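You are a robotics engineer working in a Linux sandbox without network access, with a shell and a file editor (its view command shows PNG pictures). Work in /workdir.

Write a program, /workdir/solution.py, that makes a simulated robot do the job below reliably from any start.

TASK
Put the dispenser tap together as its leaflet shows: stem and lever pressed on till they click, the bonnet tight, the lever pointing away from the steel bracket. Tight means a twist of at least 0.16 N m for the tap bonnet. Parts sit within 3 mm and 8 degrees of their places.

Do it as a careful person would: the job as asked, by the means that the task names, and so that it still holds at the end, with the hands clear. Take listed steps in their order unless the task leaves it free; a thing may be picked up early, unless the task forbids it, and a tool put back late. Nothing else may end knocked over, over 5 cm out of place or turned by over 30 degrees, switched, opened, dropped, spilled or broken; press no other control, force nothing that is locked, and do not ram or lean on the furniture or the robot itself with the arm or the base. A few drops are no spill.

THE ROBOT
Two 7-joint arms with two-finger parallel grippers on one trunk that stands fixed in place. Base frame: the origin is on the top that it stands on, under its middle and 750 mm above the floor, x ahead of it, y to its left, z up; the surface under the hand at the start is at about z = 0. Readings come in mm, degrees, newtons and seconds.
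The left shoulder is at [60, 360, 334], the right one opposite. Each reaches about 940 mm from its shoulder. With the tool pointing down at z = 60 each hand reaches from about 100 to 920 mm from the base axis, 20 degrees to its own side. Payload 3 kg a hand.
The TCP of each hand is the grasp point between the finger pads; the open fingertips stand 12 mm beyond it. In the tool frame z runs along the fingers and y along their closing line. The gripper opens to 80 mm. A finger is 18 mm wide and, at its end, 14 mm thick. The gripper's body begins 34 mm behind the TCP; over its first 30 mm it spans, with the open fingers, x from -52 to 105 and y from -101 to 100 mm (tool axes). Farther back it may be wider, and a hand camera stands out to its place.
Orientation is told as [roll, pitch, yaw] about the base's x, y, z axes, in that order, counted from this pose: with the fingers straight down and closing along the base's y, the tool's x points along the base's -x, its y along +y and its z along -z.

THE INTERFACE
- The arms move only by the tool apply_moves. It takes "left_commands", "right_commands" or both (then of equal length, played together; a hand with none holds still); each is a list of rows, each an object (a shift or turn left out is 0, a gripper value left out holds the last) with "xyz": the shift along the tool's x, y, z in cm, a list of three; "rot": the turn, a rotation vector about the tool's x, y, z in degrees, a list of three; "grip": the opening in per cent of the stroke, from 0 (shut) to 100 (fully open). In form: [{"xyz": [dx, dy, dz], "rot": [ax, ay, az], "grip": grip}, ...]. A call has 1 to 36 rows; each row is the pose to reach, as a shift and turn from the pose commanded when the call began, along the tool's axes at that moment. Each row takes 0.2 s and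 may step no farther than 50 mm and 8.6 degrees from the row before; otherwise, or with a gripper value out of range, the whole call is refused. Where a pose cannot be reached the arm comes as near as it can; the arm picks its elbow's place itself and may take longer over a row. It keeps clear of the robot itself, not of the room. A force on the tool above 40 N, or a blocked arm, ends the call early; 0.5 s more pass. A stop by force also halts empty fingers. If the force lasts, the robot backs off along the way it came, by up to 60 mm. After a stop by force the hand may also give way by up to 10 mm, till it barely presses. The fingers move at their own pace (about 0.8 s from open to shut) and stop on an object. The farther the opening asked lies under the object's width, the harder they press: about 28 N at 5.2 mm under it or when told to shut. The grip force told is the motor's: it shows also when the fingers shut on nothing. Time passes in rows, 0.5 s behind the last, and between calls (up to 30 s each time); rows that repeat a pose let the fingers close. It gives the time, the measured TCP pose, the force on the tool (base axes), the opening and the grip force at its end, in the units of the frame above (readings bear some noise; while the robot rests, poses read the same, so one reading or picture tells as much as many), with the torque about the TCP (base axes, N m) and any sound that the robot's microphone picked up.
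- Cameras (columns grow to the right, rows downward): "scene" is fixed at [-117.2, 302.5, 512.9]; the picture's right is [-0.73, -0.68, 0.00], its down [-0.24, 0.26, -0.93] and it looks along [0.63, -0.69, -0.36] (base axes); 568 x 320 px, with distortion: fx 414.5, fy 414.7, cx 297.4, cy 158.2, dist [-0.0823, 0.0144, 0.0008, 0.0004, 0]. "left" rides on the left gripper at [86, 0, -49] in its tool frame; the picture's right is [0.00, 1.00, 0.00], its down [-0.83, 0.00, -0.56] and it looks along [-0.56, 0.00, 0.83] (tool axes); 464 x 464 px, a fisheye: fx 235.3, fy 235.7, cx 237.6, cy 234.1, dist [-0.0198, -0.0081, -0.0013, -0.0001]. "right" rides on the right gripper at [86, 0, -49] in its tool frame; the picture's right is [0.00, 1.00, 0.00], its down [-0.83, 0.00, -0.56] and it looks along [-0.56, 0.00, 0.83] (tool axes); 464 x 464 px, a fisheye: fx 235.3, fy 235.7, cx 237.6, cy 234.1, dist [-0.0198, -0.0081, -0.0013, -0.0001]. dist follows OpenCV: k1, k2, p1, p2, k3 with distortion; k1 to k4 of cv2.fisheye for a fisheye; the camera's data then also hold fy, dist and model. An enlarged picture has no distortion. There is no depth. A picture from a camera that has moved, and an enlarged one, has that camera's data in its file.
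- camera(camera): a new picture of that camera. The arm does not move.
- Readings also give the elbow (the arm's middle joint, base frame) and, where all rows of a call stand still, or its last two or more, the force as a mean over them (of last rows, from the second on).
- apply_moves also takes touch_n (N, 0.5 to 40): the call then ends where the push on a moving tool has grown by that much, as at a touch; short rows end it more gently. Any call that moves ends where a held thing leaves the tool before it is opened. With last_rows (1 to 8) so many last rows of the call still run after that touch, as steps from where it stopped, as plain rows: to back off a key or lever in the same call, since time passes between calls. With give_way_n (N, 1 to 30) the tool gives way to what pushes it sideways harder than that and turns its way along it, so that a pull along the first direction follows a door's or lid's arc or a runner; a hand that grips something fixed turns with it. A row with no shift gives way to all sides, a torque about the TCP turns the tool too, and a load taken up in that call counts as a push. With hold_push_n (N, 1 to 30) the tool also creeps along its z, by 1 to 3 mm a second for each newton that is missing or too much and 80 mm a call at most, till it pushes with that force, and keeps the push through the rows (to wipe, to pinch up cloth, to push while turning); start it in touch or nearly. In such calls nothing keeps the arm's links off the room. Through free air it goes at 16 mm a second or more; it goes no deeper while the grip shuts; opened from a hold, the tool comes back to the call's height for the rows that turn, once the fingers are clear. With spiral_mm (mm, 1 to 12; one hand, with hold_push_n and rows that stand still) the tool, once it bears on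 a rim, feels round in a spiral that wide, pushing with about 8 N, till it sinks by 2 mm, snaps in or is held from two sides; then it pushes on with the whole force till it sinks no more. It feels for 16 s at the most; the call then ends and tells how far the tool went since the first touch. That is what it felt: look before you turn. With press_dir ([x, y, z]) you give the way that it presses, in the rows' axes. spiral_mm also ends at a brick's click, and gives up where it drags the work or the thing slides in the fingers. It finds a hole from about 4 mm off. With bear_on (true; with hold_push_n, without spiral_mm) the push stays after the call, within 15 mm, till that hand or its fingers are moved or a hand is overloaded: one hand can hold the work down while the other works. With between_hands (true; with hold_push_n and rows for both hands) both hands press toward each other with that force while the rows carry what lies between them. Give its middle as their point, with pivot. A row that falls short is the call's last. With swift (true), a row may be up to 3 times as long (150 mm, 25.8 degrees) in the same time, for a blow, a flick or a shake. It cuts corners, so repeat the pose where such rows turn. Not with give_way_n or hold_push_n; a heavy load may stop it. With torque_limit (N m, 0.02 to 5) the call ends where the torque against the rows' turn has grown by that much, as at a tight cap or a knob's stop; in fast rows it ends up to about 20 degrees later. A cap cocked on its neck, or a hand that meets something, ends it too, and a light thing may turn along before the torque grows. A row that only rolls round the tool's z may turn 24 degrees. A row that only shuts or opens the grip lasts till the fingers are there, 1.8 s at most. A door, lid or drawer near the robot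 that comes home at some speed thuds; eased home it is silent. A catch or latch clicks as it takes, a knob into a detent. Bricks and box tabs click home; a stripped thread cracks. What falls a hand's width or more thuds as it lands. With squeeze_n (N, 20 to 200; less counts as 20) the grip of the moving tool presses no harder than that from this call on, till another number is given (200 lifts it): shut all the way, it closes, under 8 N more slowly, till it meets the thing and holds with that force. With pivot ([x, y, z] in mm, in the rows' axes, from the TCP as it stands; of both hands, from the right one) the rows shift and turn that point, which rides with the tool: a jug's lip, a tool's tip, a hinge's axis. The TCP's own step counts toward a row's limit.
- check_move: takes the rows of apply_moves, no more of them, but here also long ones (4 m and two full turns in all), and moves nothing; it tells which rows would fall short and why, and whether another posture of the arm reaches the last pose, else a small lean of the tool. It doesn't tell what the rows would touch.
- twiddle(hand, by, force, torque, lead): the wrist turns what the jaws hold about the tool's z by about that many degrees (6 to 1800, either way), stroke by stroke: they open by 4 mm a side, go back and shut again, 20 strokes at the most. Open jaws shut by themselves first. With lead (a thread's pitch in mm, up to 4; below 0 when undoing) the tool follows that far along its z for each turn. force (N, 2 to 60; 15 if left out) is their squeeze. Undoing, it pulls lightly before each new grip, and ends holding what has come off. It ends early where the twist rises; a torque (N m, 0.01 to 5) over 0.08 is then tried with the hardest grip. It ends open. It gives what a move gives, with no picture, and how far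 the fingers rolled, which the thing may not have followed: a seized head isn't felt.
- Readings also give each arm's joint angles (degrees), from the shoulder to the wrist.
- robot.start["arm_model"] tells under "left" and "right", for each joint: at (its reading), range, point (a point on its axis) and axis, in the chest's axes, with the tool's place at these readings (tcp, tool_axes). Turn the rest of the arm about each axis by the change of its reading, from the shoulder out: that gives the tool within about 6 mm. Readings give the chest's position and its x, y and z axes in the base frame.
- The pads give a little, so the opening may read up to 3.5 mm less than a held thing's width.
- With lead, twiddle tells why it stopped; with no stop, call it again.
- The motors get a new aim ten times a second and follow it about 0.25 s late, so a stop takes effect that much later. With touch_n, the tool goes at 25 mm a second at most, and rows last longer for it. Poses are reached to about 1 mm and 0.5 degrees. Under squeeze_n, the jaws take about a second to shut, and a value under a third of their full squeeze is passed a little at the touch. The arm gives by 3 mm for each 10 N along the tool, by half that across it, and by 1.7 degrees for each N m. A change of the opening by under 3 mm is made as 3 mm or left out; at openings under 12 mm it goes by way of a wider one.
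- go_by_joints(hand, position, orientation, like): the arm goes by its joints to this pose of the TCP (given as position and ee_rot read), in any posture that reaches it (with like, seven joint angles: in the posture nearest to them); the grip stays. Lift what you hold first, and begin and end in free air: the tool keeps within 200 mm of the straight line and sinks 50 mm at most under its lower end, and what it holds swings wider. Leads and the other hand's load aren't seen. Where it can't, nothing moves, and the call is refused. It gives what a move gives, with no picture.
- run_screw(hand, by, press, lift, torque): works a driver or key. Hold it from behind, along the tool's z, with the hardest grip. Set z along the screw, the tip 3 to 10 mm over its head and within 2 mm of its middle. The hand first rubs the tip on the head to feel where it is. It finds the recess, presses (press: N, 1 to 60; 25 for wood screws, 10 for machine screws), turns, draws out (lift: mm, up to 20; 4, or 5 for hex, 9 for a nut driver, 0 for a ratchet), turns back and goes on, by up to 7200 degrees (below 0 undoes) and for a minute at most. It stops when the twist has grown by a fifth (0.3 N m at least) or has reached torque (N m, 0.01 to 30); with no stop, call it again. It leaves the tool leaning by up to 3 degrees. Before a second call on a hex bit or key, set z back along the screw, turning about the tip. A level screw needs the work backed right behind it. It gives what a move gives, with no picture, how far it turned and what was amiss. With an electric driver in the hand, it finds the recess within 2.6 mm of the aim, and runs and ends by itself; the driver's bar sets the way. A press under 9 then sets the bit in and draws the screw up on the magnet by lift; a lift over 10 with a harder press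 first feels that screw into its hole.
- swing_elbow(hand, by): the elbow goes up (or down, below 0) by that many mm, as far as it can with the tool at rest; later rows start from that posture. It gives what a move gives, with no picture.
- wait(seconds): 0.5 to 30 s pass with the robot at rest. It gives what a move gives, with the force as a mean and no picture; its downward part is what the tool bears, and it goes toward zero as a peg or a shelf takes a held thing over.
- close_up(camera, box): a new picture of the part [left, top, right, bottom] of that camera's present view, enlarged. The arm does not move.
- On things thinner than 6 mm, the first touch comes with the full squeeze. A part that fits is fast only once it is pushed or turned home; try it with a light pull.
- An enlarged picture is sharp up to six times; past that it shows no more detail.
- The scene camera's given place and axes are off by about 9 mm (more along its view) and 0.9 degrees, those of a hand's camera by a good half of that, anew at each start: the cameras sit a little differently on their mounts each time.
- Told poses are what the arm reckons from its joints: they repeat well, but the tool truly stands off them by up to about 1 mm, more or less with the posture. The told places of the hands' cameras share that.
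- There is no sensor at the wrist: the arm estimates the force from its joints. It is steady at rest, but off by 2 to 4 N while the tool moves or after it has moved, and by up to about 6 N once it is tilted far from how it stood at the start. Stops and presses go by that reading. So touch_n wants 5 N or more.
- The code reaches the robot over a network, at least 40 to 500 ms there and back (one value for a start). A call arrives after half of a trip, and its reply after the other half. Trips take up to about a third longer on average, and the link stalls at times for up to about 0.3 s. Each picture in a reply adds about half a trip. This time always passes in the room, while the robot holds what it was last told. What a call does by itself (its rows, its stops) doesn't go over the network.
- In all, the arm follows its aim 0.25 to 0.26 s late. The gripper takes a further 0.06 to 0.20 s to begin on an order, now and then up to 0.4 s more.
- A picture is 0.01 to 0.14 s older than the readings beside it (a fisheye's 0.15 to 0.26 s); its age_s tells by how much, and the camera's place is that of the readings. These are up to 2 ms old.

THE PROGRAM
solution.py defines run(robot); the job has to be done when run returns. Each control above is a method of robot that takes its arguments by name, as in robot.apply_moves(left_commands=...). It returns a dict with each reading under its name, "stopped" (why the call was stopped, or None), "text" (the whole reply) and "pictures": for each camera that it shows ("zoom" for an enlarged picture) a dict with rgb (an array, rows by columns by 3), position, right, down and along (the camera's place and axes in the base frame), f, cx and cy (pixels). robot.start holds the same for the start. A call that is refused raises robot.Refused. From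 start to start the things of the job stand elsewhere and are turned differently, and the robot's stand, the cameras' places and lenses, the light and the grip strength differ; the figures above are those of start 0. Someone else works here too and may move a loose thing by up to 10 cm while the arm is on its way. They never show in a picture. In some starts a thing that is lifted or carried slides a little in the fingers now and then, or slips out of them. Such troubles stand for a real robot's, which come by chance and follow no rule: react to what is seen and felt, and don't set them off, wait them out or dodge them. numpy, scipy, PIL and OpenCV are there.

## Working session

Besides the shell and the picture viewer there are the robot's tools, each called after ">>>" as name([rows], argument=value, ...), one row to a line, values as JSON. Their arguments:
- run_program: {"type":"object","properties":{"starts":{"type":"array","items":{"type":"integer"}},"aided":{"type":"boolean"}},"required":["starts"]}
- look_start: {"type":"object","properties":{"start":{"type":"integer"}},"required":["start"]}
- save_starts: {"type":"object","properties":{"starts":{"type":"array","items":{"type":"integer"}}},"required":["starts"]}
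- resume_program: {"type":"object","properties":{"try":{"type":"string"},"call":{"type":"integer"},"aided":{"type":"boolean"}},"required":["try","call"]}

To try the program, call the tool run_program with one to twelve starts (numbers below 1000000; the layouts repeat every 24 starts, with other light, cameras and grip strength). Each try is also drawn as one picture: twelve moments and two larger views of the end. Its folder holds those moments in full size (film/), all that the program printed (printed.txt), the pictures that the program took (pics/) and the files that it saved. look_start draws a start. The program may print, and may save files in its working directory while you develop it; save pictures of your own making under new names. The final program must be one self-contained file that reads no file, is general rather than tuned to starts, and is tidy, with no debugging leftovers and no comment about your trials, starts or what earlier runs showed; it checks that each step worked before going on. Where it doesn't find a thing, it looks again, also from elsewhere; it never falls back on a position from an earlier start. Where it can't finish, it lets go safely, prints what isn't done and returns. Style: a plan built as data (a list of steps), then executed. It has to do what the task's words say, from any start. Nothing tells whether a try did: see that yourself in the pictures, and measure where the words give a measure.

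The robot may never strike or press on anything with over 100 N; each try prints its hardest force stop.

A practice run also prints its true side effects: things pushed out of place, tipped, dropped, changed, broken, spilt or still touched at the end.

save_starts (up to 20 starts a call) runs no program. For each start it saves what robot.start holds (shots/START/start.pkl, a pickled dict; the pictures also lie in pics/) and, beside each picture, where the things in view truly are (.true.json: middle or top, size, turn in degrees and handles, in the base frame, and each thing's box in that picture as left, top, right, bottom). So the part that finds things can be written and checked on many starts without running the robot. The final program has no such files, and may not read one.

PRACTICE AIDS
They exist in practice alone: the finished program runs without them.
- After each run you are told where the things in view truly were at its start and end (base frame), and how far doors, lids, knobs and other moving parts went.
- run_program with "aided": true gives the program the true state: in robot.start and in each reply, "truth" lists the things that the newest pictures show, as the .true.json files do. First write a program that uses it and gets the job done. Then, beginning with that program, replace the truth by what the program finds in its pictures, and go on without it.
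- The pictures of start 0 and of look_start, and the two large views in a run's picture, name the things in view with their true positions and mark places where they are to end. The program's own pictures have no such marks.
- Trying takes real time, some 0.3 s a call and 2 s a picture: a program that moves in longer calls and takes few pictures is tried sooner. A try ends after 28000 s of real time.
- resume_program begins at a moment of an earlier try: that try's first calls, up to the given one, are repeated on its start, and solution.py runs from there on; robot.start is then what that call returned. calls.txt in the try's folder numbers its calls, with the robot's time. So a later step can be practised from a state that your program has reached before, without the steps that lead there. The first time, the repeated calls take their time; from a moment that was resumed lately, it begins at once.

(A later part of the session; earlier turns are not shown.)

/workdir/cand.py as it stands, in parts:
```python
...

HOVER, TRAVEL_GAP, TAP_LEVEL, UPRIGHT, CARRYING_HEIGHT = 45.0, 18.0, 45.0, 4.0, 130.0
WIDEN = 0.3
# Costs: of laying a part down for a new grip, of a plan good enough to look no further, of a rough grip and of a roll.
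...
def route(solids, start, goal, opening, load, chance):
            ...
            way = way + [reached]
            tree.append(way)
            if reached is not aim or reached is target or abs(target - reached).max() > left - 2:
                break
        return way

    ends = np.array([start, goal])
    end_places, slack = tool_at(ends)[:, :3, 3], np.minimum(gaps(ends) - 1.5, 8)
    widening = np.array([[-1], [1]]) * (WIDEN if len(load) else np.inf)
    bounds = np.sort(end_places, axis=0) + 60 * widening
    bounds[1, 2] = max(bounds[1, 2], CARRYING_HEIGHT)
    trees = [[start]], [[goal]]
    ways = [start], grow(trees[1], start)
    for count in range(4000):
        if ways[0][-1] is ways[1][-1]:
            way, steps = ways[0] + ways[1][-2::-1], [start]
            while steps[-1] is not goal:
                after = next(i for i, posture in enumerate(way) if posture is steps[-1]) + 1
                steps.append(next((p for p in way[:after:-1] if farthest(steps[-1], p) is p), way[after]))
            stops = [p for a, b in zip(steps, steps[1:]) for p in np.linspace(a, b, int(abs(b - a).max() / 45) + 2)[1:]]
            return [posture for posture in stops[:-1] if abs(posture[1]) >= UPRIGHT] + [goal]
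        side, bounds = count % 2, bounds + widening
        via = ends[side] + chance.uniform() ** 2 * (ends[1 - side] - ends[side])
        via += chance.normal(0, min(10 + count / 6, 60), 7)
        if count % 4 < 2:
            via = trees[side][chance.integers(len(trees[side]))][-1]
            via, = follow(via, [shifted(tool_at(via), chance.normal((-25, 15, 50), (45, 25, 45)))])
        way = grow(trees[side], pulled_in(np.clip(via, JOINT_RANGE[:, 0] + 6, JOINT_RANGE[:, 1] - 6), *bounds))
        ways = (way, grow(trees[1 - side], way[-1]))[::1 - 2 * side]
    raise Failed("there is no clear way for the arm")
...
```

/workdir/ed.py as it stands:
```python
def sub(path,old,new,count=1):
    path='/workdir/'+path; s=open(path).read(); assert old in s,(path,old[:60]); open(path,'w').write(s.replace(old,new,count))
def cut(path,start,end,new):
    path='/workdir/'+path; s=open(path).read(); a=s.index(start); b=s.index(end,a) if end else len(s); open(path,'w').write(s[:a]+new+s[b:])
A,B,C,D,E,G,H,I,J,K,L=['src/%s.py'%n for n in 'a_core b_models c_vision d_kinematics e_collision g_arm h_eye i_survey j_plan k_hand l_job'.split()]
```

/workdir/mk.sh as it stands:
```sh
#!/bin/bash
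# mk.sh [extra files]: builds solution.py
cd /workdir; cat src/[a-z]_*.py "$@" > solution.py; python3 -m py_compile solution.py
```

```bash
cd /workdir && python3 - <<'EOF'
from ed import *
sub(J,"HOVER, TRAVEL_GAP, TAP_LEVEL, UPRIGHT, CARRYING_HEIGHT = 45.0, 18.0, 45.0, 4.0, 130.0\nWIDEN = 0.3","HOVER, TRAVEL_GAP, TAP_LEVEL, UPRIGHT, CARRYING_HEIGHT = 45.0, 18.0, 45.0, 4.0, 130.0")
sub(J,"""    widening = np.array([[-1], [1]]) * (WIDEN if len(load) else np.inf)
    bounds = np.sort(end_places, axis=0) + 60 * widening
""","""    outward = np.array([[-1], [1]])
    bounds = np.sort(end_places, axis=0) + outward * (18 if len(load) else np.inf)
""")
sub(J,"side, bounds = count % 2, bounds + widening","side, bounds = count % 2, bounds + 0.3 * outward")
EOF
cat src/[a-z]_*.py > cand.py; awk 'length>120' cand.py; python3 -m pyflakes cand.py 2>/dev/null; ./mk.sh dbg.py; cat tb.sh
```

```text
#!/bin/bash
# tb.sh RUN : troubles per start
for d in /workdir/runs/$(printf %03d $1)_start*; do f=$d/log.txt
echo "== ${d##*start} picks $(grep -c '^PICK' $f) rough $(grep -c ' rough ' $f) laid $(grep -c '^LAY_DOWN' $f) sunk $(grep -c '^SUNK' $f) refused $(grep -c '^REFUSED' $f) tw $(grep '^TWIST' $f | tail -2 | cut -c6- | tr -d '\n') $(grep '^END' $f)"
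grep -h "^While\|CRASH\|thud\|passed its limit\|blocked\|changed by as much" $f | sed 's/  */ /g; s/While trying to //; s/\[[-0-9,]*\] F.*STOP//' | cut -c1-150
done
```

>>> run_program(starts=[236,237,238,239,240,241,242,243,244,245,246,247])

```text
start 236: the program ran to its end; ended at 570 s after 421 calls; force stops 0; side effects: none; picture: runs/072_start236/film.png
truly, at the start (base frame, mm): seal cup middle [437.0, -226.0, 10.0], turned 168.0 degrees; tap spring middle [416.0, -273.0, 6.0], turned 120.0 degrees; valve stem middle [430.0, -485.0, 6.0], turned -165.0 degrees; tap bonnet middle [245.0, -405.0, 10.0], turned 95.0 degrees; blue tap lever middle [343.0, -507.0, 6.0], turned -135.0 degrees; mill spindle middle [403.0, 5.0, 68.0], turned -90.0 degrees; spring collar middle [403.0, 59.0, 18.0], turned -90.0 degrees; domed nut middle [346.0, 2.0, 23.0], turned -90.0 degrees; mill spring middle [403.0, 113.0, 20.0], turned -90.0 degrees; thumb nut middle [346.0, 56.0, 21.0], turned -90.0 degrees; dispenser tap leaflet middle [604.0, -220.0, 133.0], turned -100.0 degrees; thumb nut middle [346.0, 109.0, 21.0], turned -90.0 degrees; crank knob middle [290.0, 30.0, 29.0], turned -90.0 degrees; mill parts board middle [348.0, 85.0, 11.0], turned -90.0 degrees; grind ring middle [406.0, 167.0, 21.0], turned -90.0 degrees; cone burr middle [342.0, 165.0, 23.0], turned -90.0 degrees
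truly, at the end (base frame, mm): seal cup middle [338.0, -214.0, 56.0], turned 174.0 degrees; tap spring middle [339.0, -215.0, 74.0], turned 134.0 degrees; valve stem middle [338.0, -214.0, 77.0], turned -101.0 degrees; tap bonnet middle [338.0, -215.0, 73.0], turned 114.0 degrees; blue tap lever middle [323.0, -214.0, 93.0], turned -90.0 degrees; tap parts board middle [348.0, -388.0, 13.0], turned -90.0 degrees; dispenser tap leaflet middle [604.0, -220.0, 133.0], turned -100.0 degrees; hand mill leaflet middle [642.0, 330.0, 133.0], turned -90.0 degrees; mill spindle middle [403.0, 5.0, 68.0], turned -90.0 degrees; domed nut middle [346.0, 2.0, 23.0], turned -90.0 degrees; crank knob middle [290.0, 30.0, 29.0], turned -90.0 degrees; mill case middle [333.0, 300.0, 69.0], turned -90.0 degrees; grind ring middle [406.0, 167.0, 21.0], turned -90.0 degrees; mill spring middle [403.0, 113.0, 20.0], turned -90.0 degrees; thumb nut middle [346.0, 56.0, 21.0], turned -90.0 degrees; cone burr middle [342.0, 165.0, 23.0], turned -90.0 degrees
The tap is assembled.

start 237: the program ran to its end; ended at 827 s after 541 calls; force stops 0; side effects: none; picture: runs/072_start237/film.png
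truly, at the start (base frame, mm): seal cup middle [198.0, -214.0, 10.0], turned -80.0 degrees; tap spring middle [447.0, -208.0, 6.0], turned -158.0 degrees; valve stem middle [450.0, -426.0, 6.0], turned 15.0 degrees; tap bonnet middle [368.0, -336.0, 24.0], turned -136.0 degrees; blue tap lever middle [308.0, -268.0, 6.0], turned 54.0 degrees; mill spindle middle [403.0, 5.0, 68.0], turned -90.0 degrees; tap parts board middle [352.0, -394.0, 13.0], turned -89.0 degrees; spring collar middle [403.0, 59.0, 18.0], turned -90.0 degrees; dispenser tap leaflet middle [594.0, -285.0, 133.0], turned -84.0 degrees; domed nut middle [346.0, 2.0, 23.0], turned -90.0 degrees; mill spring middle [403.0, 113.0, 20.0], turned -90.0 degrees; thumb nut middle [346.0, 56.0, 21.0], turned -90.0 degrees; grind ring middle [406.0, 167.0, 21.0], turned -90.0 degrees; thumb nut middle [346.0, 109.0, 21.0], turned -90.0 degrees; mill parts board middle [348.0, 85.0, 11.0], turned -90.0 degrees; crank knob middle [290.0, 30.0, 29.0], turned -90.0 degrees
truly, at the end (base frame, mm): tap spring middle [337.0, -215.0, 74.0], turned -76.0 degrees; valve stem middle [337.0, -215.0, 77.0], turned -98.0 degrees; tap bonnet middle [338.0, -215.0, 73.0], turned -76.0 degrees; blue tap lever middle [322.0, -215.0, 93.0], turned -90.0 degrees; dispenser tap leaflet middle [594.0, -285.0, 133.0], turned -84.0 degrees; tap parts board middle [352.0, -394.0, 13.0], turned -89.0 degrees; hand mill leaflet middle [642.0, 330.0, 133.0], turned -90.0 degrees; mill spindle middle [403.0, 5.0, 68.0], turned -90.0 degrees; domed nut middle [346.0, 2.0, 23.0], turned -90.0 degrees; crank knob middle [290.0, 30.0, 29.0], turned -90.0 degrees; mill case middle [333.0, 300.0, 69.0], turned -90.0 degrees;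 grind ring middle [406.0, 167.0, 21.0], turned -90.0 degrees; mill spring middle [403.0, 113.0, 20.0], turned -90.0 degrees; cone burr middle [342.0, 165.0, 23.0], turned -90.0 degrees; thumb nut middle [346.0, 56.0, 21.0], turned -90.0 degrees; spring collar middle [403.0, 59.0, 18.0], turned -90.0 degrees
The tap is assembled.

start 238: the program ran to its end; ended at 663 s after 512 calls; force stops 0; side effects: none; picture: runs/072_start238/film.png
truly, at the start (base frame, mm): seal cup middle [425.0, -309.0, 10.0], turned 1.0 degrees; tap spring middle [420.0, -616.0, 6.0], turned 156.0 degrees; valve stem middle [437.0, -502.0, 6.0], turned -36.0 degrees; tap bonnet middle [270.0, -608.0, 10.0], turned -149.0 degrees; blue tap lever middle [327.0, -357.0, 7.0], turned 154.0 degrees; dispenser tap leaflet middle [577.0, -336.0, 133.0], turned -86.0 degrees; mill spindle middle [403.0, -95.0, 68.0], turned -90.0 degrees; hand mill leaflet middle [642.0, 230.0, 133.0], turned -90.0 degrees; tap parts board middle [348.0, -495.0, 13.0], turned -90.0 degrees; mill spring middle [403.0, 13.0, 20.0], turned -90.0 degrees; spring collar middle [403.0, -41.0, 18.0], turned -90.0 degrees; grind ring middle [406.0, 67.0, 21.0], turned -90.0 degrees; thumb nut middle [346.0, 9.0, 21.0], turned -90.0 degrees; thumb nut middle [346.0, -44.0, 21.0], turned -90.0 degrees; mill parts board middle [348.0, -15.0, 11.0], turned -90.0 degrees; cone burr middle [342.0, 65.0, 23.0], turned -90.0 degrees
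truly, at the end (base frame, mm): seal cup middle [338.0, -315.0, 56.0], turned -105.0 degrees; valve stem middle [338.0, -315.0, 77.0], turned -10.0 degrees; tap bonnet middle [338.0, -315.0, 73.0], turned -172.0 degrees; blue tap lever middle [323.0, -315.0, 93.0], turned -90.0 degrees; mill spindle middle [403.0, -95.0, 68.0], turned -90.0 degrees; domed nut middle [346.0, -98.0, 23.0], turned -90.0 degrees; crank knob middle [290.0, -70.0, 29.0], turned -90.0 degrees; dispenser tap leaflet middle [577.0, -336.0, 133.0], turned -86.0 degrees; hand mill leaflet middle [642.0, 230.0, 133.0], turned -90.0 degrees; thumb nut middle [346.0, -44.0, 21.0], turned -90.0 degrees; spring collar middle [403.0, -41.0, 18.0], turned -90.0 degrees; mill parts board middle [348.0, -15.0, 11.0], turned -90.0 degrees; thumb nut middle [346.0, 9.0, 21.0], turned -90.0 degrees; mill spring middle [403.0, 13.0, 20.0], turned -90.0 degrees; tap parts board middle [348.0, -495.0, 13.0], turned -90.0 degrees; mill case middle [333.0, 200.0, 69.0], turned -90.0 degrees
The tap is assembled.

start 239: the program ran to its end; ended at 694 s after 526 calls; force stops 1, the hardest at 40 N; side effects: none; picture: runs/072_start239/film.png
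truly, at the start (base frame, mm): seal cup middle [401.0, -511.0, 10.0], turned -46.0 degrees; tap spring middle [402.0, -360.0, 20.0], turned -157.0 degrees; valve stem middle [241.0, -302.0, 6.0], turned -57.0 degrees; tap bonnet middle [258.0, -466.0, 10.0], turned 4.0 degrees; blue tap lever middle [239.0, -414.0, 6.0], turned -96.0 degrees; dispenser tap leaflet middle [542.0, -268.0, 133.0], turned -86.0 degrees; mill spindle middle [403.0, 5.0, 68.0], turned -90.0 degrees; tap parts board middle [348.0, -395.0, 13.0], turned -90.0 degrees; spring collar middle [403.0, 59.0, 18.0], turned -90.0 degrees; domed nut middle [346.0, 2.0, 23.0], turned -90.0 degrees; mill spring middle [403.0, 113.0, 20.0], turned -90.0 degrees; thumb nut middle [346.0, 56.0, 21.0], turned -90.0 degrees; crank knob middle [290.0, 30.0, 29.0], turned -90.0 degrees; mill parts board middle [348.0, 85.0, 11.0], turned -90.0 degrees; thumb nut middle [346.0, 109.0, 21.0], turned -90.0 degrees; grind ring middle [406.0, 167.0, 21.0], turned -90.0 degrees
truly, at the end (base frame, mm): seal cup middle [339.0, -215.0, 56.0], turned 91.0 degrees; tap spring middle [338.0, -217.0, 74.0], turned -86.0 degrees; tap bonnet middle [338.0, -215.0, 73.0], turned -30.0 degrees; blue tap lever middle [323.0, -215.0, 93.0], turned -91.0 degrees; dispenser tap leaflet middle [542.0, -268.0, 133.0], turned -86.0 degrees; tap parts board middle [351.0, -394.0, 13.0], turned -89.0 degrees; hand mill leaflet middle [642.0, 330.0, 133.0], turned -90.0 degrees; mill spindle middle [403.0, 5.0, 68.0], turned -90.0 degrees; domed nut middle [346.0, 2.0, 23.0], turned -90.0 degrees; crank knob middle [290.0, 30.0, 29.0], turned -90.0 degrees; mill case middle [333.0, 300.0, 69.0], turned -90.0 degrees; grind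 ring middle [406.0, 167.0, 21.0], turned -90.0 degrees; mill spring middle [403.0, 113.0, 20.0], turned -90.0 degrees; cone burr middle [342.0, 165.0, 23.0], turned -90.0 degrees; thumb nut middle [346.0, 56.0, 21.0], turned -90.0 degrees; spring collar middle [403.0, 59.0, 18.0], turned -90.0 degrees
The tap is assembled.

start 240: the program ran to its end; ended at 626 s after 529 calls; force stops 0; side effects: none; picture: runs/072_start240/film.png
truly, at the start (base frame, mm): seal cup middle [284.0, -540.0, 10.0], turned 161.0 degrees; tap spring middle [496.0, -467.0, 6.0], turned 37.0 degrees; valve stem middle [385.0, -584.0, 6.0], turned -176.0 degrees; tap bonnet middle [453.0, -408.0, 10.0], turned -152.0 degrees; blue tap lever middle [255.0, -455.0, 20.0], turned 144.0 degrees; mill spindle middle [403.0, -95.0, 68.0], turned -90.0 degrees; mill spring middle [403.0, 13.0, 20.0], turned -90.0 degrees; spring collar middle [403.0, -41.0, 18.0], turned -90.0 degrees; grind ring middle [406.0, 67.0, 21.0], turned -90.0 degrees; thumb nut middle [346.0, -44.0, 21.0], turned -90.0 degrees; thumb nut middle [346.0, 9.0, 21.0], turned -90.0 degrees; domed nut middle [346.0, -98.0, 23.0], turned -90.0 degrees; tap parts board middle [256.0, -394.0, 13.0], turned -69.0 degrees; cone burr middle [342.0, 65.0, 23.0], turned -90.0 degrees; mill parts board middle [348.0, -15.0, 11.0], turned -90.0 degrees; hand mill leaflet middle [642.0, 230.0, 133.0], turned -90.0 degrees
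truly, at the end (base frame, mm): tap spring middle [340.0, -314.0, 74.0], turned -90.0 degrees; valve stem middle [339.0, -315.0, 77.0], turned -53.0 degrees; tap bonnet middle [338.0, -315.0, 73.0], turned 96.0 degrees; blue tap lever middle [323.0, -315.0, 93.0], turned -90.0 degrees; mill spindle middle [403.0, -95.0, 68.0], turned -90.0 degrees; domed nut middle [346.0, -98.0, 23.0], turned -90.0 degrees; crank knob middle [290.0, -70.0, 29.0], turned -90.0 degrees; hand mill leaflet middle [642.0, 230.0, 133.0], turned -90.0 degrees; tap parts board middle [256.0, -394.0, 13.0], turned -69.0 degrees; thumb nut middle [346.0, -44.0, 21.0], turned -90.0 degrees; spring collar middle [403.0, -41.0, 18.0], turned -90.0 degrees; mill parts board middle [348.0, -15.0, 11.0], turned -90.0 degrees; thumb nut middle [346.0, 9.0, 21.0], turned -90.0 degrees; mill spring middle [403.0, 13.0, 20.0], turned -90.0 degrees; mill case middle [333.0, 200.0, 69.0], turned -90.0 degrees; dispenser tap leaflet middle [637.0, -391.0, 133.0], turned -89.0 degrees
The tap is assembled.

start 241: the program ran to its end; ended at 755 s after 517 calls; force stops 0; side effects: none; picture: runs/072_start241/film.png
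truly, at the start (base frame, mm): seal cup middle [273.0, -275.0, 10.0], turned 19.0 degrees; tap spring middle [411.0, -393.0, 6.0], turned 44.0 degrees; valve stem middle [441.0, -287.0, 6.0], turned 8.0 degrees; tap bonnet middle [435.0, -510.0, 10.0], turned -155.0 degrees; blue tap lever middle [353.0, -490.0, 19.0], turned 147.0 degrees; mill spindle middle [403.0, -95.0, 68.0], turned -90.0 degrees; mill spring middle [403.0, 13.0, 20.0], turned -90.0 degrees; spring collar middle [403.0, -41.0, 18.0], turned -90.0 degrees; grind ring middle [406.0, 67.0, 21.0], turned -90.0 degrees; thumb nut middle [346.0, 9.0, 21.0], turned -90.0 degrees; thumb nut middle [346.0, -44.0, 21.0], turned -90.0 degrees; cone burr middle [342.0, 65.0, 23.0], turned -90.0 degrees; mill parts board middle [348.0, -15.0, 11.0], turned -90.0 degrees; domed nut middle [346.0, -98.0, 23.0], turned -90.0 degrees; crank knob middle [290.0, -70.0, 29.0], turned -90.0 degrees; mill crank middle [288.0, 31.0, 25.0], turned -90.0 degrees
truly, at the end (base frame, mm): seal cup middle [339.0, -315.0, 56.0], turned -41.0 degrees; tap spring middle [339.0, -315.0, 74.0], turned -2.0 degrees; valve stem middle [339.0, -315.0, 77.0], turned -137.0 degrees; tap bonnet middle [338.0, -315.0, 73.0], turned -170.0 degrees; blue tap lever middle [323.0, -315.0, 93.0], turned -90.0 degrees; mill spindle middle [403.0, -95.0, 68.0], turned -90.0 degrees; domed nut middle [346.0, -98.0, 23.0], turned -90.0 degrees; crank knob middle [290.0, -70.0, 29.0], turned -90.0 degrees; hand mill leaflet middle [642.0, 230.0, 133.0], turned -90.0 degrees; thumb nut middle [346.0, -44.0, 21.0], turned -90.0 degrees; spring collar middle [403.0, -41.0, 18.0], turned -90.0 degrees; dispenser tap leaflet middle [607.0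, -359.0, 133.0], turned -80.0 degrees; mill parts board middle [348.0, -15.0, 11.0], turned -90.0 degrees; thumb nut middle [346.0, 9.0, 21.0], turned -90.0 degrees; mill spring middle [403.0, 13.0, 20.0], turned -90.0 degrees; mill case middle [333.0, 200.0, 69.0], turned -90.0 degrees
The tap is assembled.

start 242: the program ran to its end; ended at 760 s after 494 calls; force stops 0; side effects: none; picture: runs/072_start242/film.png
truly, at the start (base frame, mm): seal cup middle [403.0, -654.0, 10.0], turned 50.0 degrees; tap spring middle [277.0, -517.0, 20.0], turned -104.0 degrees; valve stem middle [417.0, -605.0, 6.0], turned -13.0 degrees; tap bonnet middle [201.0, -624.0, 10.0], turned 72.0 degrees; blue tap lever middle [377.0, -427.0, 6.0], turned 136.0 degrees; hand mill leaflet middle [592.0, 180.0, 133.0], turned -90.0 degrees; mill spindle middle [353.0, -145.0, 68.0], turned -90.0 degrees; mill spring middle [353.0, -37.0, 20.0], turned -90.0 degrees; grind ring middle [356.0, 17.0, 21.0], turned -90.0 degrees; dispenser tap leaflet middle [568.0, -400.0, 133.0], turned -83.0 degrees; spring collar middle [353.0, -91.0, 18.0], turned -90.0 degrees; tap parts board middle [298.0, -545.0, 13.0], turned -90.0 degrees; thumb nut middle [296.0, -41.0, 21.0], turned -90.0 degrees; thumb nut middle [296.0, -94.0, 21.0], turned -90.0 degrees; cone burr middle [292.0, 15.0, 23.0], turned -90.0 degrees; mill parts board middle [298.0, -65.0, 11.0], turned -90.0 degrees
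truly, at the end (base frame, mm): tap bonnet middle [288.0, -365.0, 73.0], turned 110.0 degrees; blue tap lever middle [273.0, -365.0, 93.0], turned -90.0 degrees; mill spindle middle [353.0, -145.0, 68.0], turned -90.0 degrees; domed nut middle [296.0, -148.0, 23.0], turned -90.0 degrees; crank knob middle [240.0, -120.0, 29.0], turned -90.0 degrees; thumb nut middle [296.0, -94.0, 21.0], turned -90.0 degrees; spring collar middle [353.0, -91.0, 18.0], turned -90.0 degrees; hand mill leaflet middle [592.0, 180.0, 133.0], turned -90.0 degrees; dispenser tap leaflet middle [568.0, -400.0, 133.0], turned -83.0 degrees; mill parts board middle [298.0, -65.0, 11.0], turned -90.0 degrees; thumb nut middle [296.0, -41.0, 21.0], turned -90.0 degrees; mill spring middle [353.0, -37.0, 20.0], turned -90.0 degrees; mill crank middle [238.0, -19.0, 25.0], turned -90.0 degrees; grind ring middle [356.0, 17.0, 21.0], turned -90.0 degrees; cone burr middle [292.0, 15.0, 23.0], turned -90.0 degrees; ring burr middle [373.0, 305.0, 9.0], turned -90.0 degrees
The tap is assembled.

start 243: the program ran to its end; ended at 792 s after 486 calls; force stops 0; side effects: none; picture: runs/072_start243/film.png
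truly, at the start (base frame, mm): seal cup middle [236.0, -573.0, 10.0], turned 128.0 degrees; tap spring middle [455.0, -338.0, 6.0], turned 5.0 degrees; valve stem middle [269.0, -313.0, 6.0], turned -10.0 degrees; tap bonnet middle [454.0, -540.0, 10.0], turned 10.0 degrees; blue tap lever middle [337.0, -576.0, 11.0], turned -151.0 degrees; mill spindle middle [403.0, -95.0, 68.0], turned -90.0 degrees; spring collar middle [403.0, -41.0, 18.0], turned -90.0 degrees; dispenser tap leaflet middle [624.0, -409.0, 133.0], turned -86.0 degrees; tap parts board middle [348.0, -495.0, 13.0], turned -90.0 degrees; mill spring middle [403.0, 13.0, 20.0], turned -90.0 degrees; domed nut middle [346.0, -98.0, 23.0], turned -90.0 degrees; thumb nut middle [346.0, -44.0, 21.0], turned -90.0 degrees; grind ring middle [406.0, 67.0, 21.0], turned -90.0 degrees; thumb nut middle [346.0, 9.0, 21.0], turned -90.0 degrees; mill parts board middle [348.0, -15.0, 11.0], turned -90.0 degrees; crank knob middle [290.0, -70.0, 29.0], turned -90.0 degrees
truly, at the end (base frame, mm): tap spring middle [337.0, -314.0, 74.0], turned -86.0 degrees; valve stem middle [338.0, -314.0, 77.0], turned -106.0 degrees; tap bonnet middle [338.0, -315.0, 73.0], turned -76.0 degrees; blue tap lever middle [323.0, -314.0, 93.0], turned -90.0 degrees; mill spindle middle [403.0, -95.0, 68.0], turned -90.0 degrees; domed nut middle [346.0, -98.0, 23.0], turned -90.0 degrees; crank knob middle [290.0, -70.0, 29.0], turned -90.0 degrees; hand mill leaflet middle [642.0, 230.0, 133.0], turned -90.0 degrees; thumb nut middle [346.0, -44.0, 21.0], turned -90.0 degrees; spring collar middle [403.0, -41.0, 18.0], turned -90.0 degrees; mill parts board middle [348.0, -15.0, 11.0], turned -90.0 degrees; thumb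 nut middle [346.0, 9.0, 21.0], turned -90.0 degrees; mill spring middle [403.0, 13.0, 20.0], turned -90.0 degrees; tap parts board middle [348.0, -494.0, 13.0], turned -90.0 degrees; dispenser tap leaflet middle [624.0, -409.0, 133.0], turned -86.0 degrees; mill case middle [333.0, 200.0, 69.0], turned -90.0 degrees
The tap is assembled.

start 244: the program ran to its end; ended at 822 s after 493 calls; force stops 0; side effects: none; picture: runs/072_start244/film.png
truly, at the start (base frame, mm): seal cup middle [462.0, -384.0, 10.0], turned 177.0 degrees; tap spring middle [324.0, -397.0, 20.0], turned -131.0 degrees; valve stem middle [441.0, -309.0, 6.0], turned 139.0 degrees; tap bonnet middle [246.0, -476.0, 10.0], turned -46.0 degrees; blue tap lever middle [349.0, -279.0, 6.0], turned 85.0 degrees; dispenser tap leaflet middle [599.0, -202.0, 133.0], turned -88.0 degrees; mill spindle middle [403.0, 5.0, 68.0], turned -90.0 degrees; spring collar middle [403.0, 59.0, 18.0], turned -90.0 degrees; mill spring middle [403.0, 113.0, 20.0], turned -90.0 degrees; domed nut middle [346.0, 2.0, 23.0], turned -90.0 degrees; tap parts board middle [348.0, -395.0, 13.0], turned -90.0 degrees; thumb nut middle [346.0, 56.0, 21.0], turned -90.0 degrees; grind ring middle [406.0, 167.0, 21.0], turned -90.0 degrees; thumb nut middle [346.0, 109.0, 21.0], turned -90.0 degrees; mill parts board middle [348.0, 85.0, 11.0], turned -90.0 degrees; crank knob middle [290.0, 30.0, 29.0], turned -90.0 degrees
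truly, at the end (base frame, mm): seal cup middle [338.0, -214.0, 56.0], turned 138.0 degrees; valve stem middle [338.0, -214.0, 77.0], turned -72.0 degrees; tap bonnet middle [338.0, -215.0, 73.0], turned 73.0 degrees; blue tap lever middle [323.0, -214.0, 93.0], turned -90.0 degrees; tap parts board middle [348.0, -395.0, 13.0], turned -90.0 degrees; dispenser tap leaflet middle [599.0, -202.0, 133.0], turned -88.0 degrees; hand mill leaflet middle [642.0, 330.0, 133.0], turned -90.0 degrees; mill spindle middle [403.0, 5.0, 68.0], turned -90.0 degrees; domed nut middle [346.0, 2.0, 23.0], turned -90.0 degrees; crank knob middle [290.0, 30.0, 29.0], turned -90.0 degrees; mill case middle [333.0, 300.0, 69.0], turned -90.0 degrees; grind ring middle [406.0, 167.0, 21.0], turned -90.0 degrees; mill spring middle [403.0, 113.0, 20.0], turned -90.0 degrees; thumb nut middle [346.0, 56.0, 21.0], turned -90.0 degrees; cone burr middle [342.0, 165.0, 23.0], turned -90.0 degrees; spring collar middle [403.0, 59.0, 18.0], turned -90.0 degrees
The tap is assembled.

start 245: the program ran to its end; ended at 754 s after 502 calls; force stops 0; side effects: none; picture: runs/072_start245/film.png
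truly, at the start (base frame, mm): seal cup middle [221.0, -234.0, 10.0], turned 31.0 degrees; tap spring middle [404.0, -395.0, 20.0], turned -43.0 degrees; valve stem middle [460.0, -273.0, 6.0], turned -112.0 degrees; tap bonnet middle [336.0, -285.0, 10.0], turned 108.0 degrees; blue tap lever middle [253.0, -473.0, 6.0], turned 115.0 degrees; mill spindle middle [403.0, 5.0, 68.0], turned -90.0 degrees; dispenser tap leaflet middle [607.0, -305.0, 133.0], turned -90.0 degrees; spring collar middle [403.0, 59.0, 18.0], turned -90.0 degrees; domed nut middle [346.0, 2.0, 23.0], turned -90.0 degrees; mill spring middle [403.0, 113.0, 20.0], turned -90.0 degrees; tap parts board middle [348.0, -395.0, 13.0], turned -90.0 degrees; thumb nut middle [346.0, 56.0, 21.0], turned -90.0 degrees; grind ring middle [406.0, 167.0, 21.0], turned -90.0 degrees; mill parts board middle [348.0, 85.0, 11.0], turned -90.0 degrees; thumb nut middle [346.0, 109.0, 21.0], turned -90.0 degrees; crank knob middle [290.0, 30.0, 29.0], turned -90.0 degrees
truly, at the end (base frame, mm): tap spring middle [338.0, -215.0, 74.0], turned -44.0 degrees; valve stem middle [338.0, -215.0, 77.0], turned -120.0 degrees; tap bonnet middle [338.0, -215.0, 73.0], turned 33.0 degrees; blue tap lever middle [323.0, -214.0, 93.0], turned -91.0 degrees; tap parts board middle [348.0, -395.0, 13.0], turned -90.0 degrees; dispenser tap leaflet middle [607.0, -305.0, 133.0], turned -90.0 degrees; hand mill leaflet middle [642.0, 330.0, 133.0], turned -90.0 degrees; mill spindle middle [403.0, 5.0, 68.0], turned -90.0 degrees; domed nut middle [346.0, 2.0, 23.0], turned -90.0 degrees; crank knob middle [290.0, 30.0, 29.0], turned -90.0 degrees; mill case middle [333.0, 300.0, 69.0], turned -90.0 degrees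; grind ring middle [406.0, 167.0, 21.0], turned -90.0 degrees; mill spring middle [403.0, 113.0, 20.0], turned -90.0 degrees; thumb nut middle [346.0, 56.0, 21.0], turned -90.0 degrees; cone burr middle [342.0, 165.0, 23.0], turned -90.0 degrees; spring collar middle [403.0, 59.0, 18.0], turned -90.0 degrees
The tap is assembled.

start 246: the program ran to its end; ended at 674 s after 512 calls; force stops 0; side effects: none; picture: runs/072_start246/film.png
truly, at the start (base frame, mm): seal cup middle [428.0, -368.0, 10.0], turned -47.0 degrees; tap spring middle [308.0, -507.0, 6.0], turned -3.0 degrees; valve stem middle [206.0, -550.0, 6.0], turned -94.0 degrees; tap bonnet middle [261.0, -473.0, 10.0], turned -82.0 degrees; blue tap lever middle [364.0, -639.0, 20.0], turned -66.0 degrees; hand mill leaflet middle [642.0, 130.0, 133.0], turned -90.0 degrees; grind ring middle [406.0, -33.0, 21.0], turned -90.0 degrees; mill spring middle [403.0, -87.0, 20.0], turned -90.0 degrees; dispenser tap leaflet middle [617.0, -472.0, 133.0], turned -98.0 degrees; mill spindle middle [403.0, -195.0, 68.0], turned -90.0 degrees; spring collar middle [403.0, -141.0, 18.0], turned -90.0 degrees; cone burr middle [342.0, -35.0, 23.0], turned -90.0 degrees; thumb nut middle [346.0, -91.0, 21.0], turned -90.0 degrees; mill case middle [333.0, 100.0, 69.0], turned -90.0 degrees; tap parts board middle [387.0, -628.0, 13.0], turned -82.0 degrees; mill parts board middle [348.0, -115.0, 11.0], turned -90.0 degrees
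truly, at the end (base frame, mm): seal cup middle [338.0, -415.0, 56.0], turned 14.0 degrees; tap bonnet middle [338.0, -415.0, 73.0], turned -135.0 degrees; blue tap lever middle [323.0, -415.0, 93.0], turned -90.0 degrees; mill spindle middle [403.0, -195.0, 68.0], turned -90.0 degrees; domed nut middle [346.0, -198.0, 23.0], turned -90.0 degrees; crank knob middle [290.0, -170.0, 29.0], turned -90.0 degrees; thumb nut middle [346.0, -144.0, 21.0], turned -90.0 degrees; spring collar middle [403.0, -141.0, 18.0], turned -90.0 degrees; thumb nut middle [346.0, -91.0, 21.0], turned -90.0 degrees; mill parts board middle [348.0, -115.0, 11.0], turned -90.0 degrees; mill spring middle [403.0, -87.0, 20.0], turned -90.0 degrees; mill crank middle [288.0, -69.0, 25.0], turned -90.0 degrees; cone burr middle [342.0, -35.0, 23.0], turned -90.0 degrees; hand mill leaflet middle [642.0, 130.0, 133.0], turned -90.0 degrees; grind ring middle [406.0, -33.0, 21.0], turned -90.0 degrees; ring burr middle [423.0, 255.0, 9.0], turned -90.0 degrees
The tap is assembled.

start 247: the program ran to its end; ended at 723 s after 453 calls; force stops 0; side effects: none; picture: runs/072_start247/film.png
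truly, at the start (base frame, mm): seal cup middle [420.0, -335.0, 10.0], turned 109.0 degrees; tap spring middle [440.0, -430.0, 6.0], turned -51.0 degrees; valve stem middle [337.0, -489.0, 6.0], turned 18.0 degrees; tap bonnet middle [414.0, -283.0, 10.0], turned 1.0 degrees; blue tap lever middle [245.0, -448.0, 6.0], turned -140.0 degrees; dispenser tap leaflet middle [608.0, -225.0, 133.0], turned -100.0 degrees; tap parts board middle [348.0, -395.0, 13.0], turned -90.0 degrees; mill spindle middle [403.0, 5.0, 68.0], turned -90.0 degrees; spring collar middle [403.0, 59.0, 18.0], turned -90.0 degrees; domed nut middle [346.0, 2.0, 23.0], turned -90.0 degrees; mill spring middle [403.0, 113.0, 20.0], turned -90.0 degrees; thumb nut middle [346.0, 56.0, 21.0], turned -90.0 degrees; crank knob middle [290.0, 30.0, 29.0], turned -90.0 degrees; mill parts board middle [348.0, 85.0, 11.0], turned -90.0 degrees; thumb nut middle [346.0, 109.0, 21.0], turned -90.0 degrees; grind ring middle [406.0, 167.0, 21.0], turned -90.0 degrees
truly, at the end (base frame, mm): seal cup middle [339.0, -215.0, 56.0], turned 133.0 degrees; tap spring middle [338.0, -215.0, 74.0], turned -37.0 degrees; valve stem middle [339.0, -215.0, 77.0], turned -72.0 degrees; tap bonnet middle [338.0, -215.0, 73.0], turned -6.0 degrees; blue tap lever middle [323.0, -215.0, 93.0], turned -89.0 degrees; tap parts board middle [348.0, -394.0, 13.0], turned -90.0 degrees; dispenser tap leaflet middle [608.0, -225.0, 133.0], turned -100.0 degrees; hand mill leaflet middle [642.0, 330.0, 133.0], turned -90.0 degrees; mill spindle middle [403.0, 5.0, 68.0], turned -90.0 degrees; domed nut middle [346.0, 2.0, 23.0], turned -90.0 degrees; crank knob middle [290.0, 30.0, 29.0], turned -90.0 degrees; mill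 case middle [333.0, 300.0, 69.0], turned -90.0 degrees; grind ring middle [406.0, 167.0, 21.0], turned -90.0 degrees; mill spring middle [403.0, 113.0, 20.0], turned -90.0 degrees; thumb nut middle [346.0, 56.0, 21.0], turned -90.0 degrees; cone burr middle [342.0, 165.0, 23.0], turned -90.0 degrees
The tap is assembled.
```

```bash
cd /workdir && cp final_d.py solution.py; ./tb.sh 72; python3 t64.py "r>=72"; grep -n "passed its limit" -B6 -A6 runs/072_start239/log.txt | cut -c1-230
```

```text
== 236 picks 6 rough 1 laid 1 sunk 7 refused 1 tw  0.66 0.01 END call 420 cpu 67
== 237 picks 9 rough 0 laid 1 sunk 7 refused 2 tw  0.32 -0.05 END call 539 cpu 222
put the stem into the seal cup: the hand has no room round the stem
put the spring over the stem: the spring is not in the fingers
== 238 picks 7 rough 1 laid 2 sunk 7 refused 2 tw  0.33 0.07 END call 510 cpu 82
#88 t117 go [ 427.4 -355.8 142.3]  stopped : the held thing left the tool; the commanded pose is now the heard: thud
put the stem into the seal cup: the stem is not in the fingers
#209 t268 ap 3 tou=7 [ 419.5 -613.1 15.2]  stopped in row 3 : the force on the tool changed by as much as was ask 
#271 t352 ap 3 tou=7 [ 269.9 -603.8 15.2]  stopped in row 3 : the force on the tool changed by as much as was ask 
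== 239 picks 7 rough 1 laid 1 sunk 7 refused 3 tw  0.36 -0.04 END call 523 cpu 76
#80 t123 ap 2 [ 219.8 -122. 25.9]  stopped in row 2 : the force on the tool passed its limit at 40 N (the 
put the spring over the stem: the spring is not where it was
== 240 picks 7 rough 0 laid 1 sunk 7 refused 4 tw  0.29 -0.01 END call 525 cpu 66
put the seal cup into the body: the seal cup is not where it was
== 241 picks 9 rough 1 laid 1 sunk 7 refused 0 tw  0.31 -0.02 END call 517 cpu 88
put the stem into the seal cup: the stem is not in the fingers
== 242 picks 6 rough 0 laid 1 sunk 7 refused 0 tw  0.43 0.08 END call 494 cpu 64
== 243 picks 9 rough 0 laid 0 sunk 7 refused 2 tw  0.44 0.07 END call 484 cpu 209
put the bonnet on the body: the bonnet is not where it was
== 244 picks 6 rough 1 laid 1 sunk 7 refused 2 tw  0.54 0.06 END call 491 cpu 78
== 245 picks 5 rough 0 laid 0 sunk 7 refused 2 tw  0.47 0.11 END call 500 cpu 43
== 246 picks 6 rough 0 laid 0 sunk 7 refused 0 tw  0.41 0.02 END call 512 cpu 70
put the seal cup into the body: the seal cup is not where it was
== 247 picks 6 rough 1 laid 1 sunk 7 refused 2 tw  0.55 0.02 END call 451 cpu 71
74 trips; z max pct [132. 139. 151. 164. 166. 181.] dy [ -0.   2.  27.  89. 114. 146.] legs [ 3.  4.  6.  7.  8. 11.]
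bonnet 12 [147. 150. 156. 165.] [ 1.  8. 35. 41.]
lever 14 [140. 150. 160. 163.] [ 1. 19. 47. 65.]
seal cup 13 [132. 136. 138. 142.] [ 19.  29.  68. 103.]
spring 14 [143. 151. 158. 165.] [ 0.  1. 17. 23.]
stem 21 [142. 164. 167. 205.] [ 11. 101. 128. 150.]
drop z 112 went 8 spring 072_start237
drop z 142 went 5 stem 072_start238
61-  o4 look seal cup mid [ 219.8 -121.5   10. ] tilt 0.1 az -74 yaw 96.2 sup 0.99 
62-#75 t116 ap 4  [ 219.9 -121.8   46.4]  F [ 0.3 -0.9 -1. ] 0.07 op 30.4 0   
63-  o5 look seal cup mid [ 219.7 -121.7   10. ] tilt 0.1 az -69 yaw 96.3 sup 0.96 
64-#77 t118 ap 5 tou=7 [ 219.8 -122.3   35.2]  F [ 1.7 -0.6 -0.9] 0.1 op 30.4 0   
65-#78 t120 ap 4 tou=7 [ 219.5 -122.3   28. ]  F [ 0.5  0.5 -0.5] 0.12 op 30.4 0   
66-#79 t121 ap 3 tou=7 [ 219.8 -122.2   23.8]  F [ 0.   0.3 -1.1] 0.09 op 30.4 0   
67:#80 t123 ap 2  [ 219.8 -122.    25.9] [42,21,24,151,132,-8,-166] F [ 0.5 -0.3  3.4] -0.05 op 12.2 32  STOP stopped in row 2 : the force on the tool passed its limit at 40 N (the 
68-#81 t124 ap 2  [ 219.8 -122.    26. ]  F [ 0.  -0.4  0.4] -0.07 op 12.2 32   
69-  o6 held seal cup mid [ 219.7 -122.     9.6] tilt 0.5 az 58 yaw 97.1 sup 0.61 point [0.8 0.1 9.3] moved [0.3 0.1 0.4] [-0.3  0.5  0. ] 
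70-#83 t127 ap 9  [ 220.4 -122.    69.3]  F [ 0.9 -0.1 -0.1] -0.13 op 12.2 32   
71-#84 t129 go   [ 287.1 -142.1   96. ] [-11,18,59,147,148,-19,-183] F [ 1.3 -0.2 -1.3] 0.16 op 12.2 32  dev 0  
72-#85 t130 go   [ 355.8 -182.1  130.3] [-39,20,74,143,150,-22,-182] F [ 1.4  0.8 -1.1] 0.01 op 12.2 32  dev 8  
73-#86 t132 go   [ 338.  -212.9  115.6] [-20,14,54,145,153,-24,-167] F [ 0.4  0.4 -0.6] -0.11 op 12.2 32  dev 2  
```

```bash
cd /workdir && grep -v "^#\|^  tap" runs/072_start237/log.txt | sed -n 1,62p | cut -c1-200; grep "^PICK\|^STEP" runs/072_start243/log.txt | cut -c1-200; grep -h REFUSED runs/072_*/log.txt | cut -c1-170 | sed 's/\[.*//' | sort | uniq -c
```

```text
STEP move the left hand out of the way call 0 cpu 1
STEP find the tap and its parts call 3 cpu 1
SURVEY tap [ 337.1 -212.8   -1.7] board [ 352.1 -392.3   -2.8] 
    lever mid [ 306.5 -266.5    5.8] tilt 22.0 az -36 yaw -35.9  
    seal cup mid [ 196.8 -212.9    9.9] tilt 0.0 az -45 yaw -4.4  
    stem mid [ 353.3 -212.9   21. ] tilt 103.8 az -8 yaw 165.7  
    bonnet mid [ 367.4 -333.8   24.4] tilt 0.0 az -3 yaw 0.2  
    spring mid [ 445.3 -436.     5.7] tilt 0.0 az 167 yaw 0.3 
STEP put the seal cup into the body call 34 cpu 20
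PICK seal cup cost 8 point [ 0.  0. 17.] w 19.8  pitch 15 lean 15 goal [ 198.6 -213.4   23.7] open 29.8 q [-20.  27.  61. 156. 151. -22. -97.] 25s
  o0 look seal cup mid [ 197.2 -213.4   10. ] tilt 0.0 az -20 yaw -15.7 sup 1.00 
  o1 look seal cup mid [ 197.1 -213.5   10. ] tilt 0.0 az 1 yaw -29.5 sup 0.99 
  o2 held seal cup mid [ 197.1 -213.5   10. ] tilt 0.3 az -23 yaw -15.3 sup 0.83 point [-0.4 -0.1  7.1] moved [-0.  -0.1  0. ] [0.2 0.2 0. ] 
  o3 held seal cup mid [ 337.3 -213.    99. ] tilt 0.4 az -78 yaw -119.9 sup 0.81 point [-0.5 -0.1  7.1] moved [-0.1 -0.  -0. ] [0.1 0.1 0. ] 
FEEL_IN call 54
  o4 held seal cup mid [ 337.  -213.1   88.1] tilt 0.5 az -93 yaw -119.9 sup 0.76 point [-0.5 -0.1  7.1] moved [ 0.  -0.   0.1] [-0.   0.3 -0. ] 
SUNK push -0.8 held at [ 337.4 -214.7   62.1]
LET_GO call 67
  o5 INTAP seal cup [ 0.   0.  44.5] tilt 0.0 yaw -179.6 sup 0.33 
STEP put the stem into the seal cup call 73 cpu 28
PICK NONE stem mid [ 353.3 -212.9   21. ] tilt 103.8 az -8 yaw 165.7
While trying to put the stem into the seal cup: the hand has no room round the stem
SURVEY tap [ 336.7 -214.    -1.3] board [ 352.5 -391.5   -1.1] 
    lever mid [ 306.8 -265.5    3.4] tilt 18.3 az -36 yaw -36.1  
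    stem mid [ 450.1 -423.     6.1] tilt 98.4 az 69 yaw -110.9  
    bonnet mid [ 368.3 -333.5   24.4] tilt 0.0 az -97 yaw -2.1  
    spring mid [ 446.5 -205.6    6.5] tilt 90.0 az 159 yaw -23.0 
PICK stem cost 28 point [ 0.  0. 27.] w 7  pitch 105 lean 7 goal [ 452.2 -416.7   14. ] open 25.3 q [ 36.  18. -36. 152.  60.  17.  74.] 15s
  o6 look stem mid [ 450.2 -426.6    6.1] tilt 98.3 az 69 yaw 68.6 sup 0.82 
  o7 look stem mid [ 450.3 -426.3    6.1] tilt 98.2 az 68 yaw 69.0 sup 0.81 
  o8 held stem mid [ 446.6 -427.1    5.7] tilt 97.7 az 49 yaw 47.9 sup 0.78 point [-2.8 -0.   8.9] moved [-2.7 -0.  -0. ] [ 0.2  0.5 -0.6] 
LAYPLAN stem mid [340.  -94.    6.1] tilt 98.4 az -90 yaw -90.0 up [0.99, 0.0, -0.15] rest 0 lean 6 pitch 104 firm True False
LAY_DOWN call 119
  o9 held stem mid [340.  -94.4  50.3] tilt 96.5 az -90 yaw -89.8 sup 0.79 point [-2.3 -0.1  9.7] moved [ 0.5 -0.   0.8] [-0.1  1.8  0.3] 
LET_GO call 130
PICK stem cost 11 point [ 0.  0. 27.] w 7  pitch 80 lean 18 goal [ 338.5 -104.3   14.7] open 40.9 q [  -9.   23.   34.  147. -127.    2.   88.] 1s
  o10 look stem mid [339.1 -93.1   6.1] tilt 98.4 az -91 yaw -90.9 sup 0.85 
  o11 look stem mid [339.2 -93.    6.1] tilt 98.4 az -91 yaw -90.4 sup 0.81 
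  o12 held stem mid [342.8 -93.6   6.8] tilt 97.1 az -121 yaw -120.2 sup 0.90 point [ 0.7 -0.1  8.9] moved [-0.6 -0.1 -0.7] [-0.   1.3 -0.2] 
  o13 held stem mid [ 336.7 -214.2  108.9] tilt 0.3 az -105 yaw -59.9 sup 0.94 point [ 0.7 -0.1  9. ] moved [ 0.1 -0.1  0.1] [-0.   0.3 -0.1] 
FEEL_IN call 153
  o14 held stem mid [ 336.6 -214.2   97.6] tilt 0.3 az -106 yaw -59.9 sup 0.87 point [ 0.7 -0.1  9. ] moved [-0.  0. -0.] [ 0. -0.  0.] 
SUNK push 4.6 held at [ 338.1 -214.5   58.5]
PRESS call 168
SUNK push 12.5 held at [ 338.  -214.6   57. ]
LET_GO call 175
  o15 INTAP stem [ 0.1  0.1 55.5] tilt 0.3 yaw -179.1 sup 0.88 
STEP press the stem till it clicks call 184 cpu 197
STEP put the spring over the stem call 184 cpu 197
PICK spring cost 21 point [0.  0.  7.5] w 13.6  pitch 85 lean 5 goal [ 444.2 -204.7   13.9] open 18.6 q [ 57.  17. -28. 153.  25.   9.  27.] 1s
  o16 look spring mid [ 445.2 -207.7    5.7] tilt 0.0 az 159 yaw -1.8 sup 0.73 
PICK spring cost 9 point [0.  0.  7.5] w 13.6  pitch 5 lean 5 goal [ 441.4 -209.9   15. ] open 23.6 q [ 54.  16. -29. 150.  20.  22. -22.] 1s
  o17 look spring mid [ 446.3 -208.5    5.7] tilt 0.0 az -169 yaw 40.2 sup 0.78 
  o18 look spring mid [ 445.9 -208.7    5.7] tilt 0.0 az -129 yaw 43.0 sup 0.83 
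  o19 held spring mid [ 445.8 -208.9    5.6] tilt 0.1 az -86 yaw 29.6 sup 0.85 point [-5.2 -0.2  7.3] moved [ 0.1 -0.2  0.2] [-0. -0. -0.] 
While trying to put the spring over the stem: the spring is not in the fingers
SURVEY tap [ 336.8 -214.1   -1.3] board [ 352.2 -392.5   -2.3] 
    lever mid [ 306.7 -266.9    5.9] tilt 22.0 az -36 yaw -36.1  
    bonnet mid [ 367.7 -334.2   24.3] tilt 0.0 az 2 yaw 1.0  
    spring mid [ 446.8 -219.3    5.7] tilt 0.0 az -28 yaw -0.8 
PICK spring cost 10 point [0.  0.  7.5] w 13.6  pitch 5 lean 5 goal [ 442.7 -221.    14.9] open 23.6 q [ 60.  17. -34. 150.  26.  23. -21.] 1s
  o20 look spring mid [ 447.2 -222.2    5.7] tilt 0.0 az 17 yaw 41.1 sup 0.83 
STEP move the left hand out of the way call 0 cpu 1
STEP find the tap and its parts call 3 cpu 1
STEP put the seal cup into the body call 34 cpu 55
PICK seal cup cost 9 point [ 0.  0. 17.] w 19.8  pitch 30 lean 27 goal [ 233.2 -571.6   21.1] open 29.8 q [  17.   26.  -29.  157.  123.  -16. -193.] 18s
PICK seal cup cost 9 point [ 0.  0. 17.] w 19.8  pitch 30 lean 30 goal [ 236.8 -569.1   23.1] open 29.8 q [  17.   28.  -27.  155.  125.  -19. -194.] 20s
STEP put the stem into the seal cup call 84 cpu 67
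PICK stem cost 11 point [ 0.  0. 27.] w 7  pitch 95 lean 3 goal [ 273.3 -308.3   13.8] open 20.6 q [ -4.  15.  27. 156. 151. -16.  18.] 3s
STEP press the stem till it clicks call 145 cpu 72
STEP put the spring over the stem call 145 cpu 72
PICK spring cost 4 point [0.  0.  7.5] w 13.6  pitch 15 lean 15 goal [ 455.2 -341.7   14.7] open 23.6 q [ 44.  20. -40. 146.  36.  38.   3.] 1s
STEP put the bonnet on the body call 195 cpu 76
PICK bonnet cost 6 point [0. 0. 8.] w 36  pitch 5 lean 5 goal [ 450.8 -544.4   13.9] open 46.0 q [ 45.  39. -62. 143.  71.  41.  36.] 1s
PICK bonnet cost 6 point [0. 0. 8.] w 36  pitch 10 lean 10 goal [ 450.2 -449.4   14.3] open 46.0 q [ 29.  19. -38. 147.  33.  31.  -2.] 4s
PICK bonnet cost 6 point [0. 0. 8.] w 36  pitch 5 lean 5 goal [ 452.3 -445.2   14. ] open 46.0 q [ 47.  23. -49. 150.  64.  24.  67.] 1s
STEP screw the bonnet tight call 290 cpu 141
STEP put the lever on the stem, pointing away from the bracket call 400 cpu 141
PICK lever cost 17 point [ 0.  0. 10.] w 17.9  pitch -5 lean 3 goal [ 340.6 -592.3   14.3] open 43.3 q [ 19.  17. -45. 159.  53.  12.  14.] 0s
PICK lever cost 23 point [ 0.  0. 10.] w 17.9  pitch -10 lean 4 goal [ 343.4 -592.5   18.4] open 35.8 q [ 57.  60. -75. 155.  91.  52.  -1.] 1s
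STEP press the lever till it clicks call 480 cpu 209
STEP take the hand away call 480 cpu 209
     20 REFUSED go_by_joints it found no way there; nothing moved 
```

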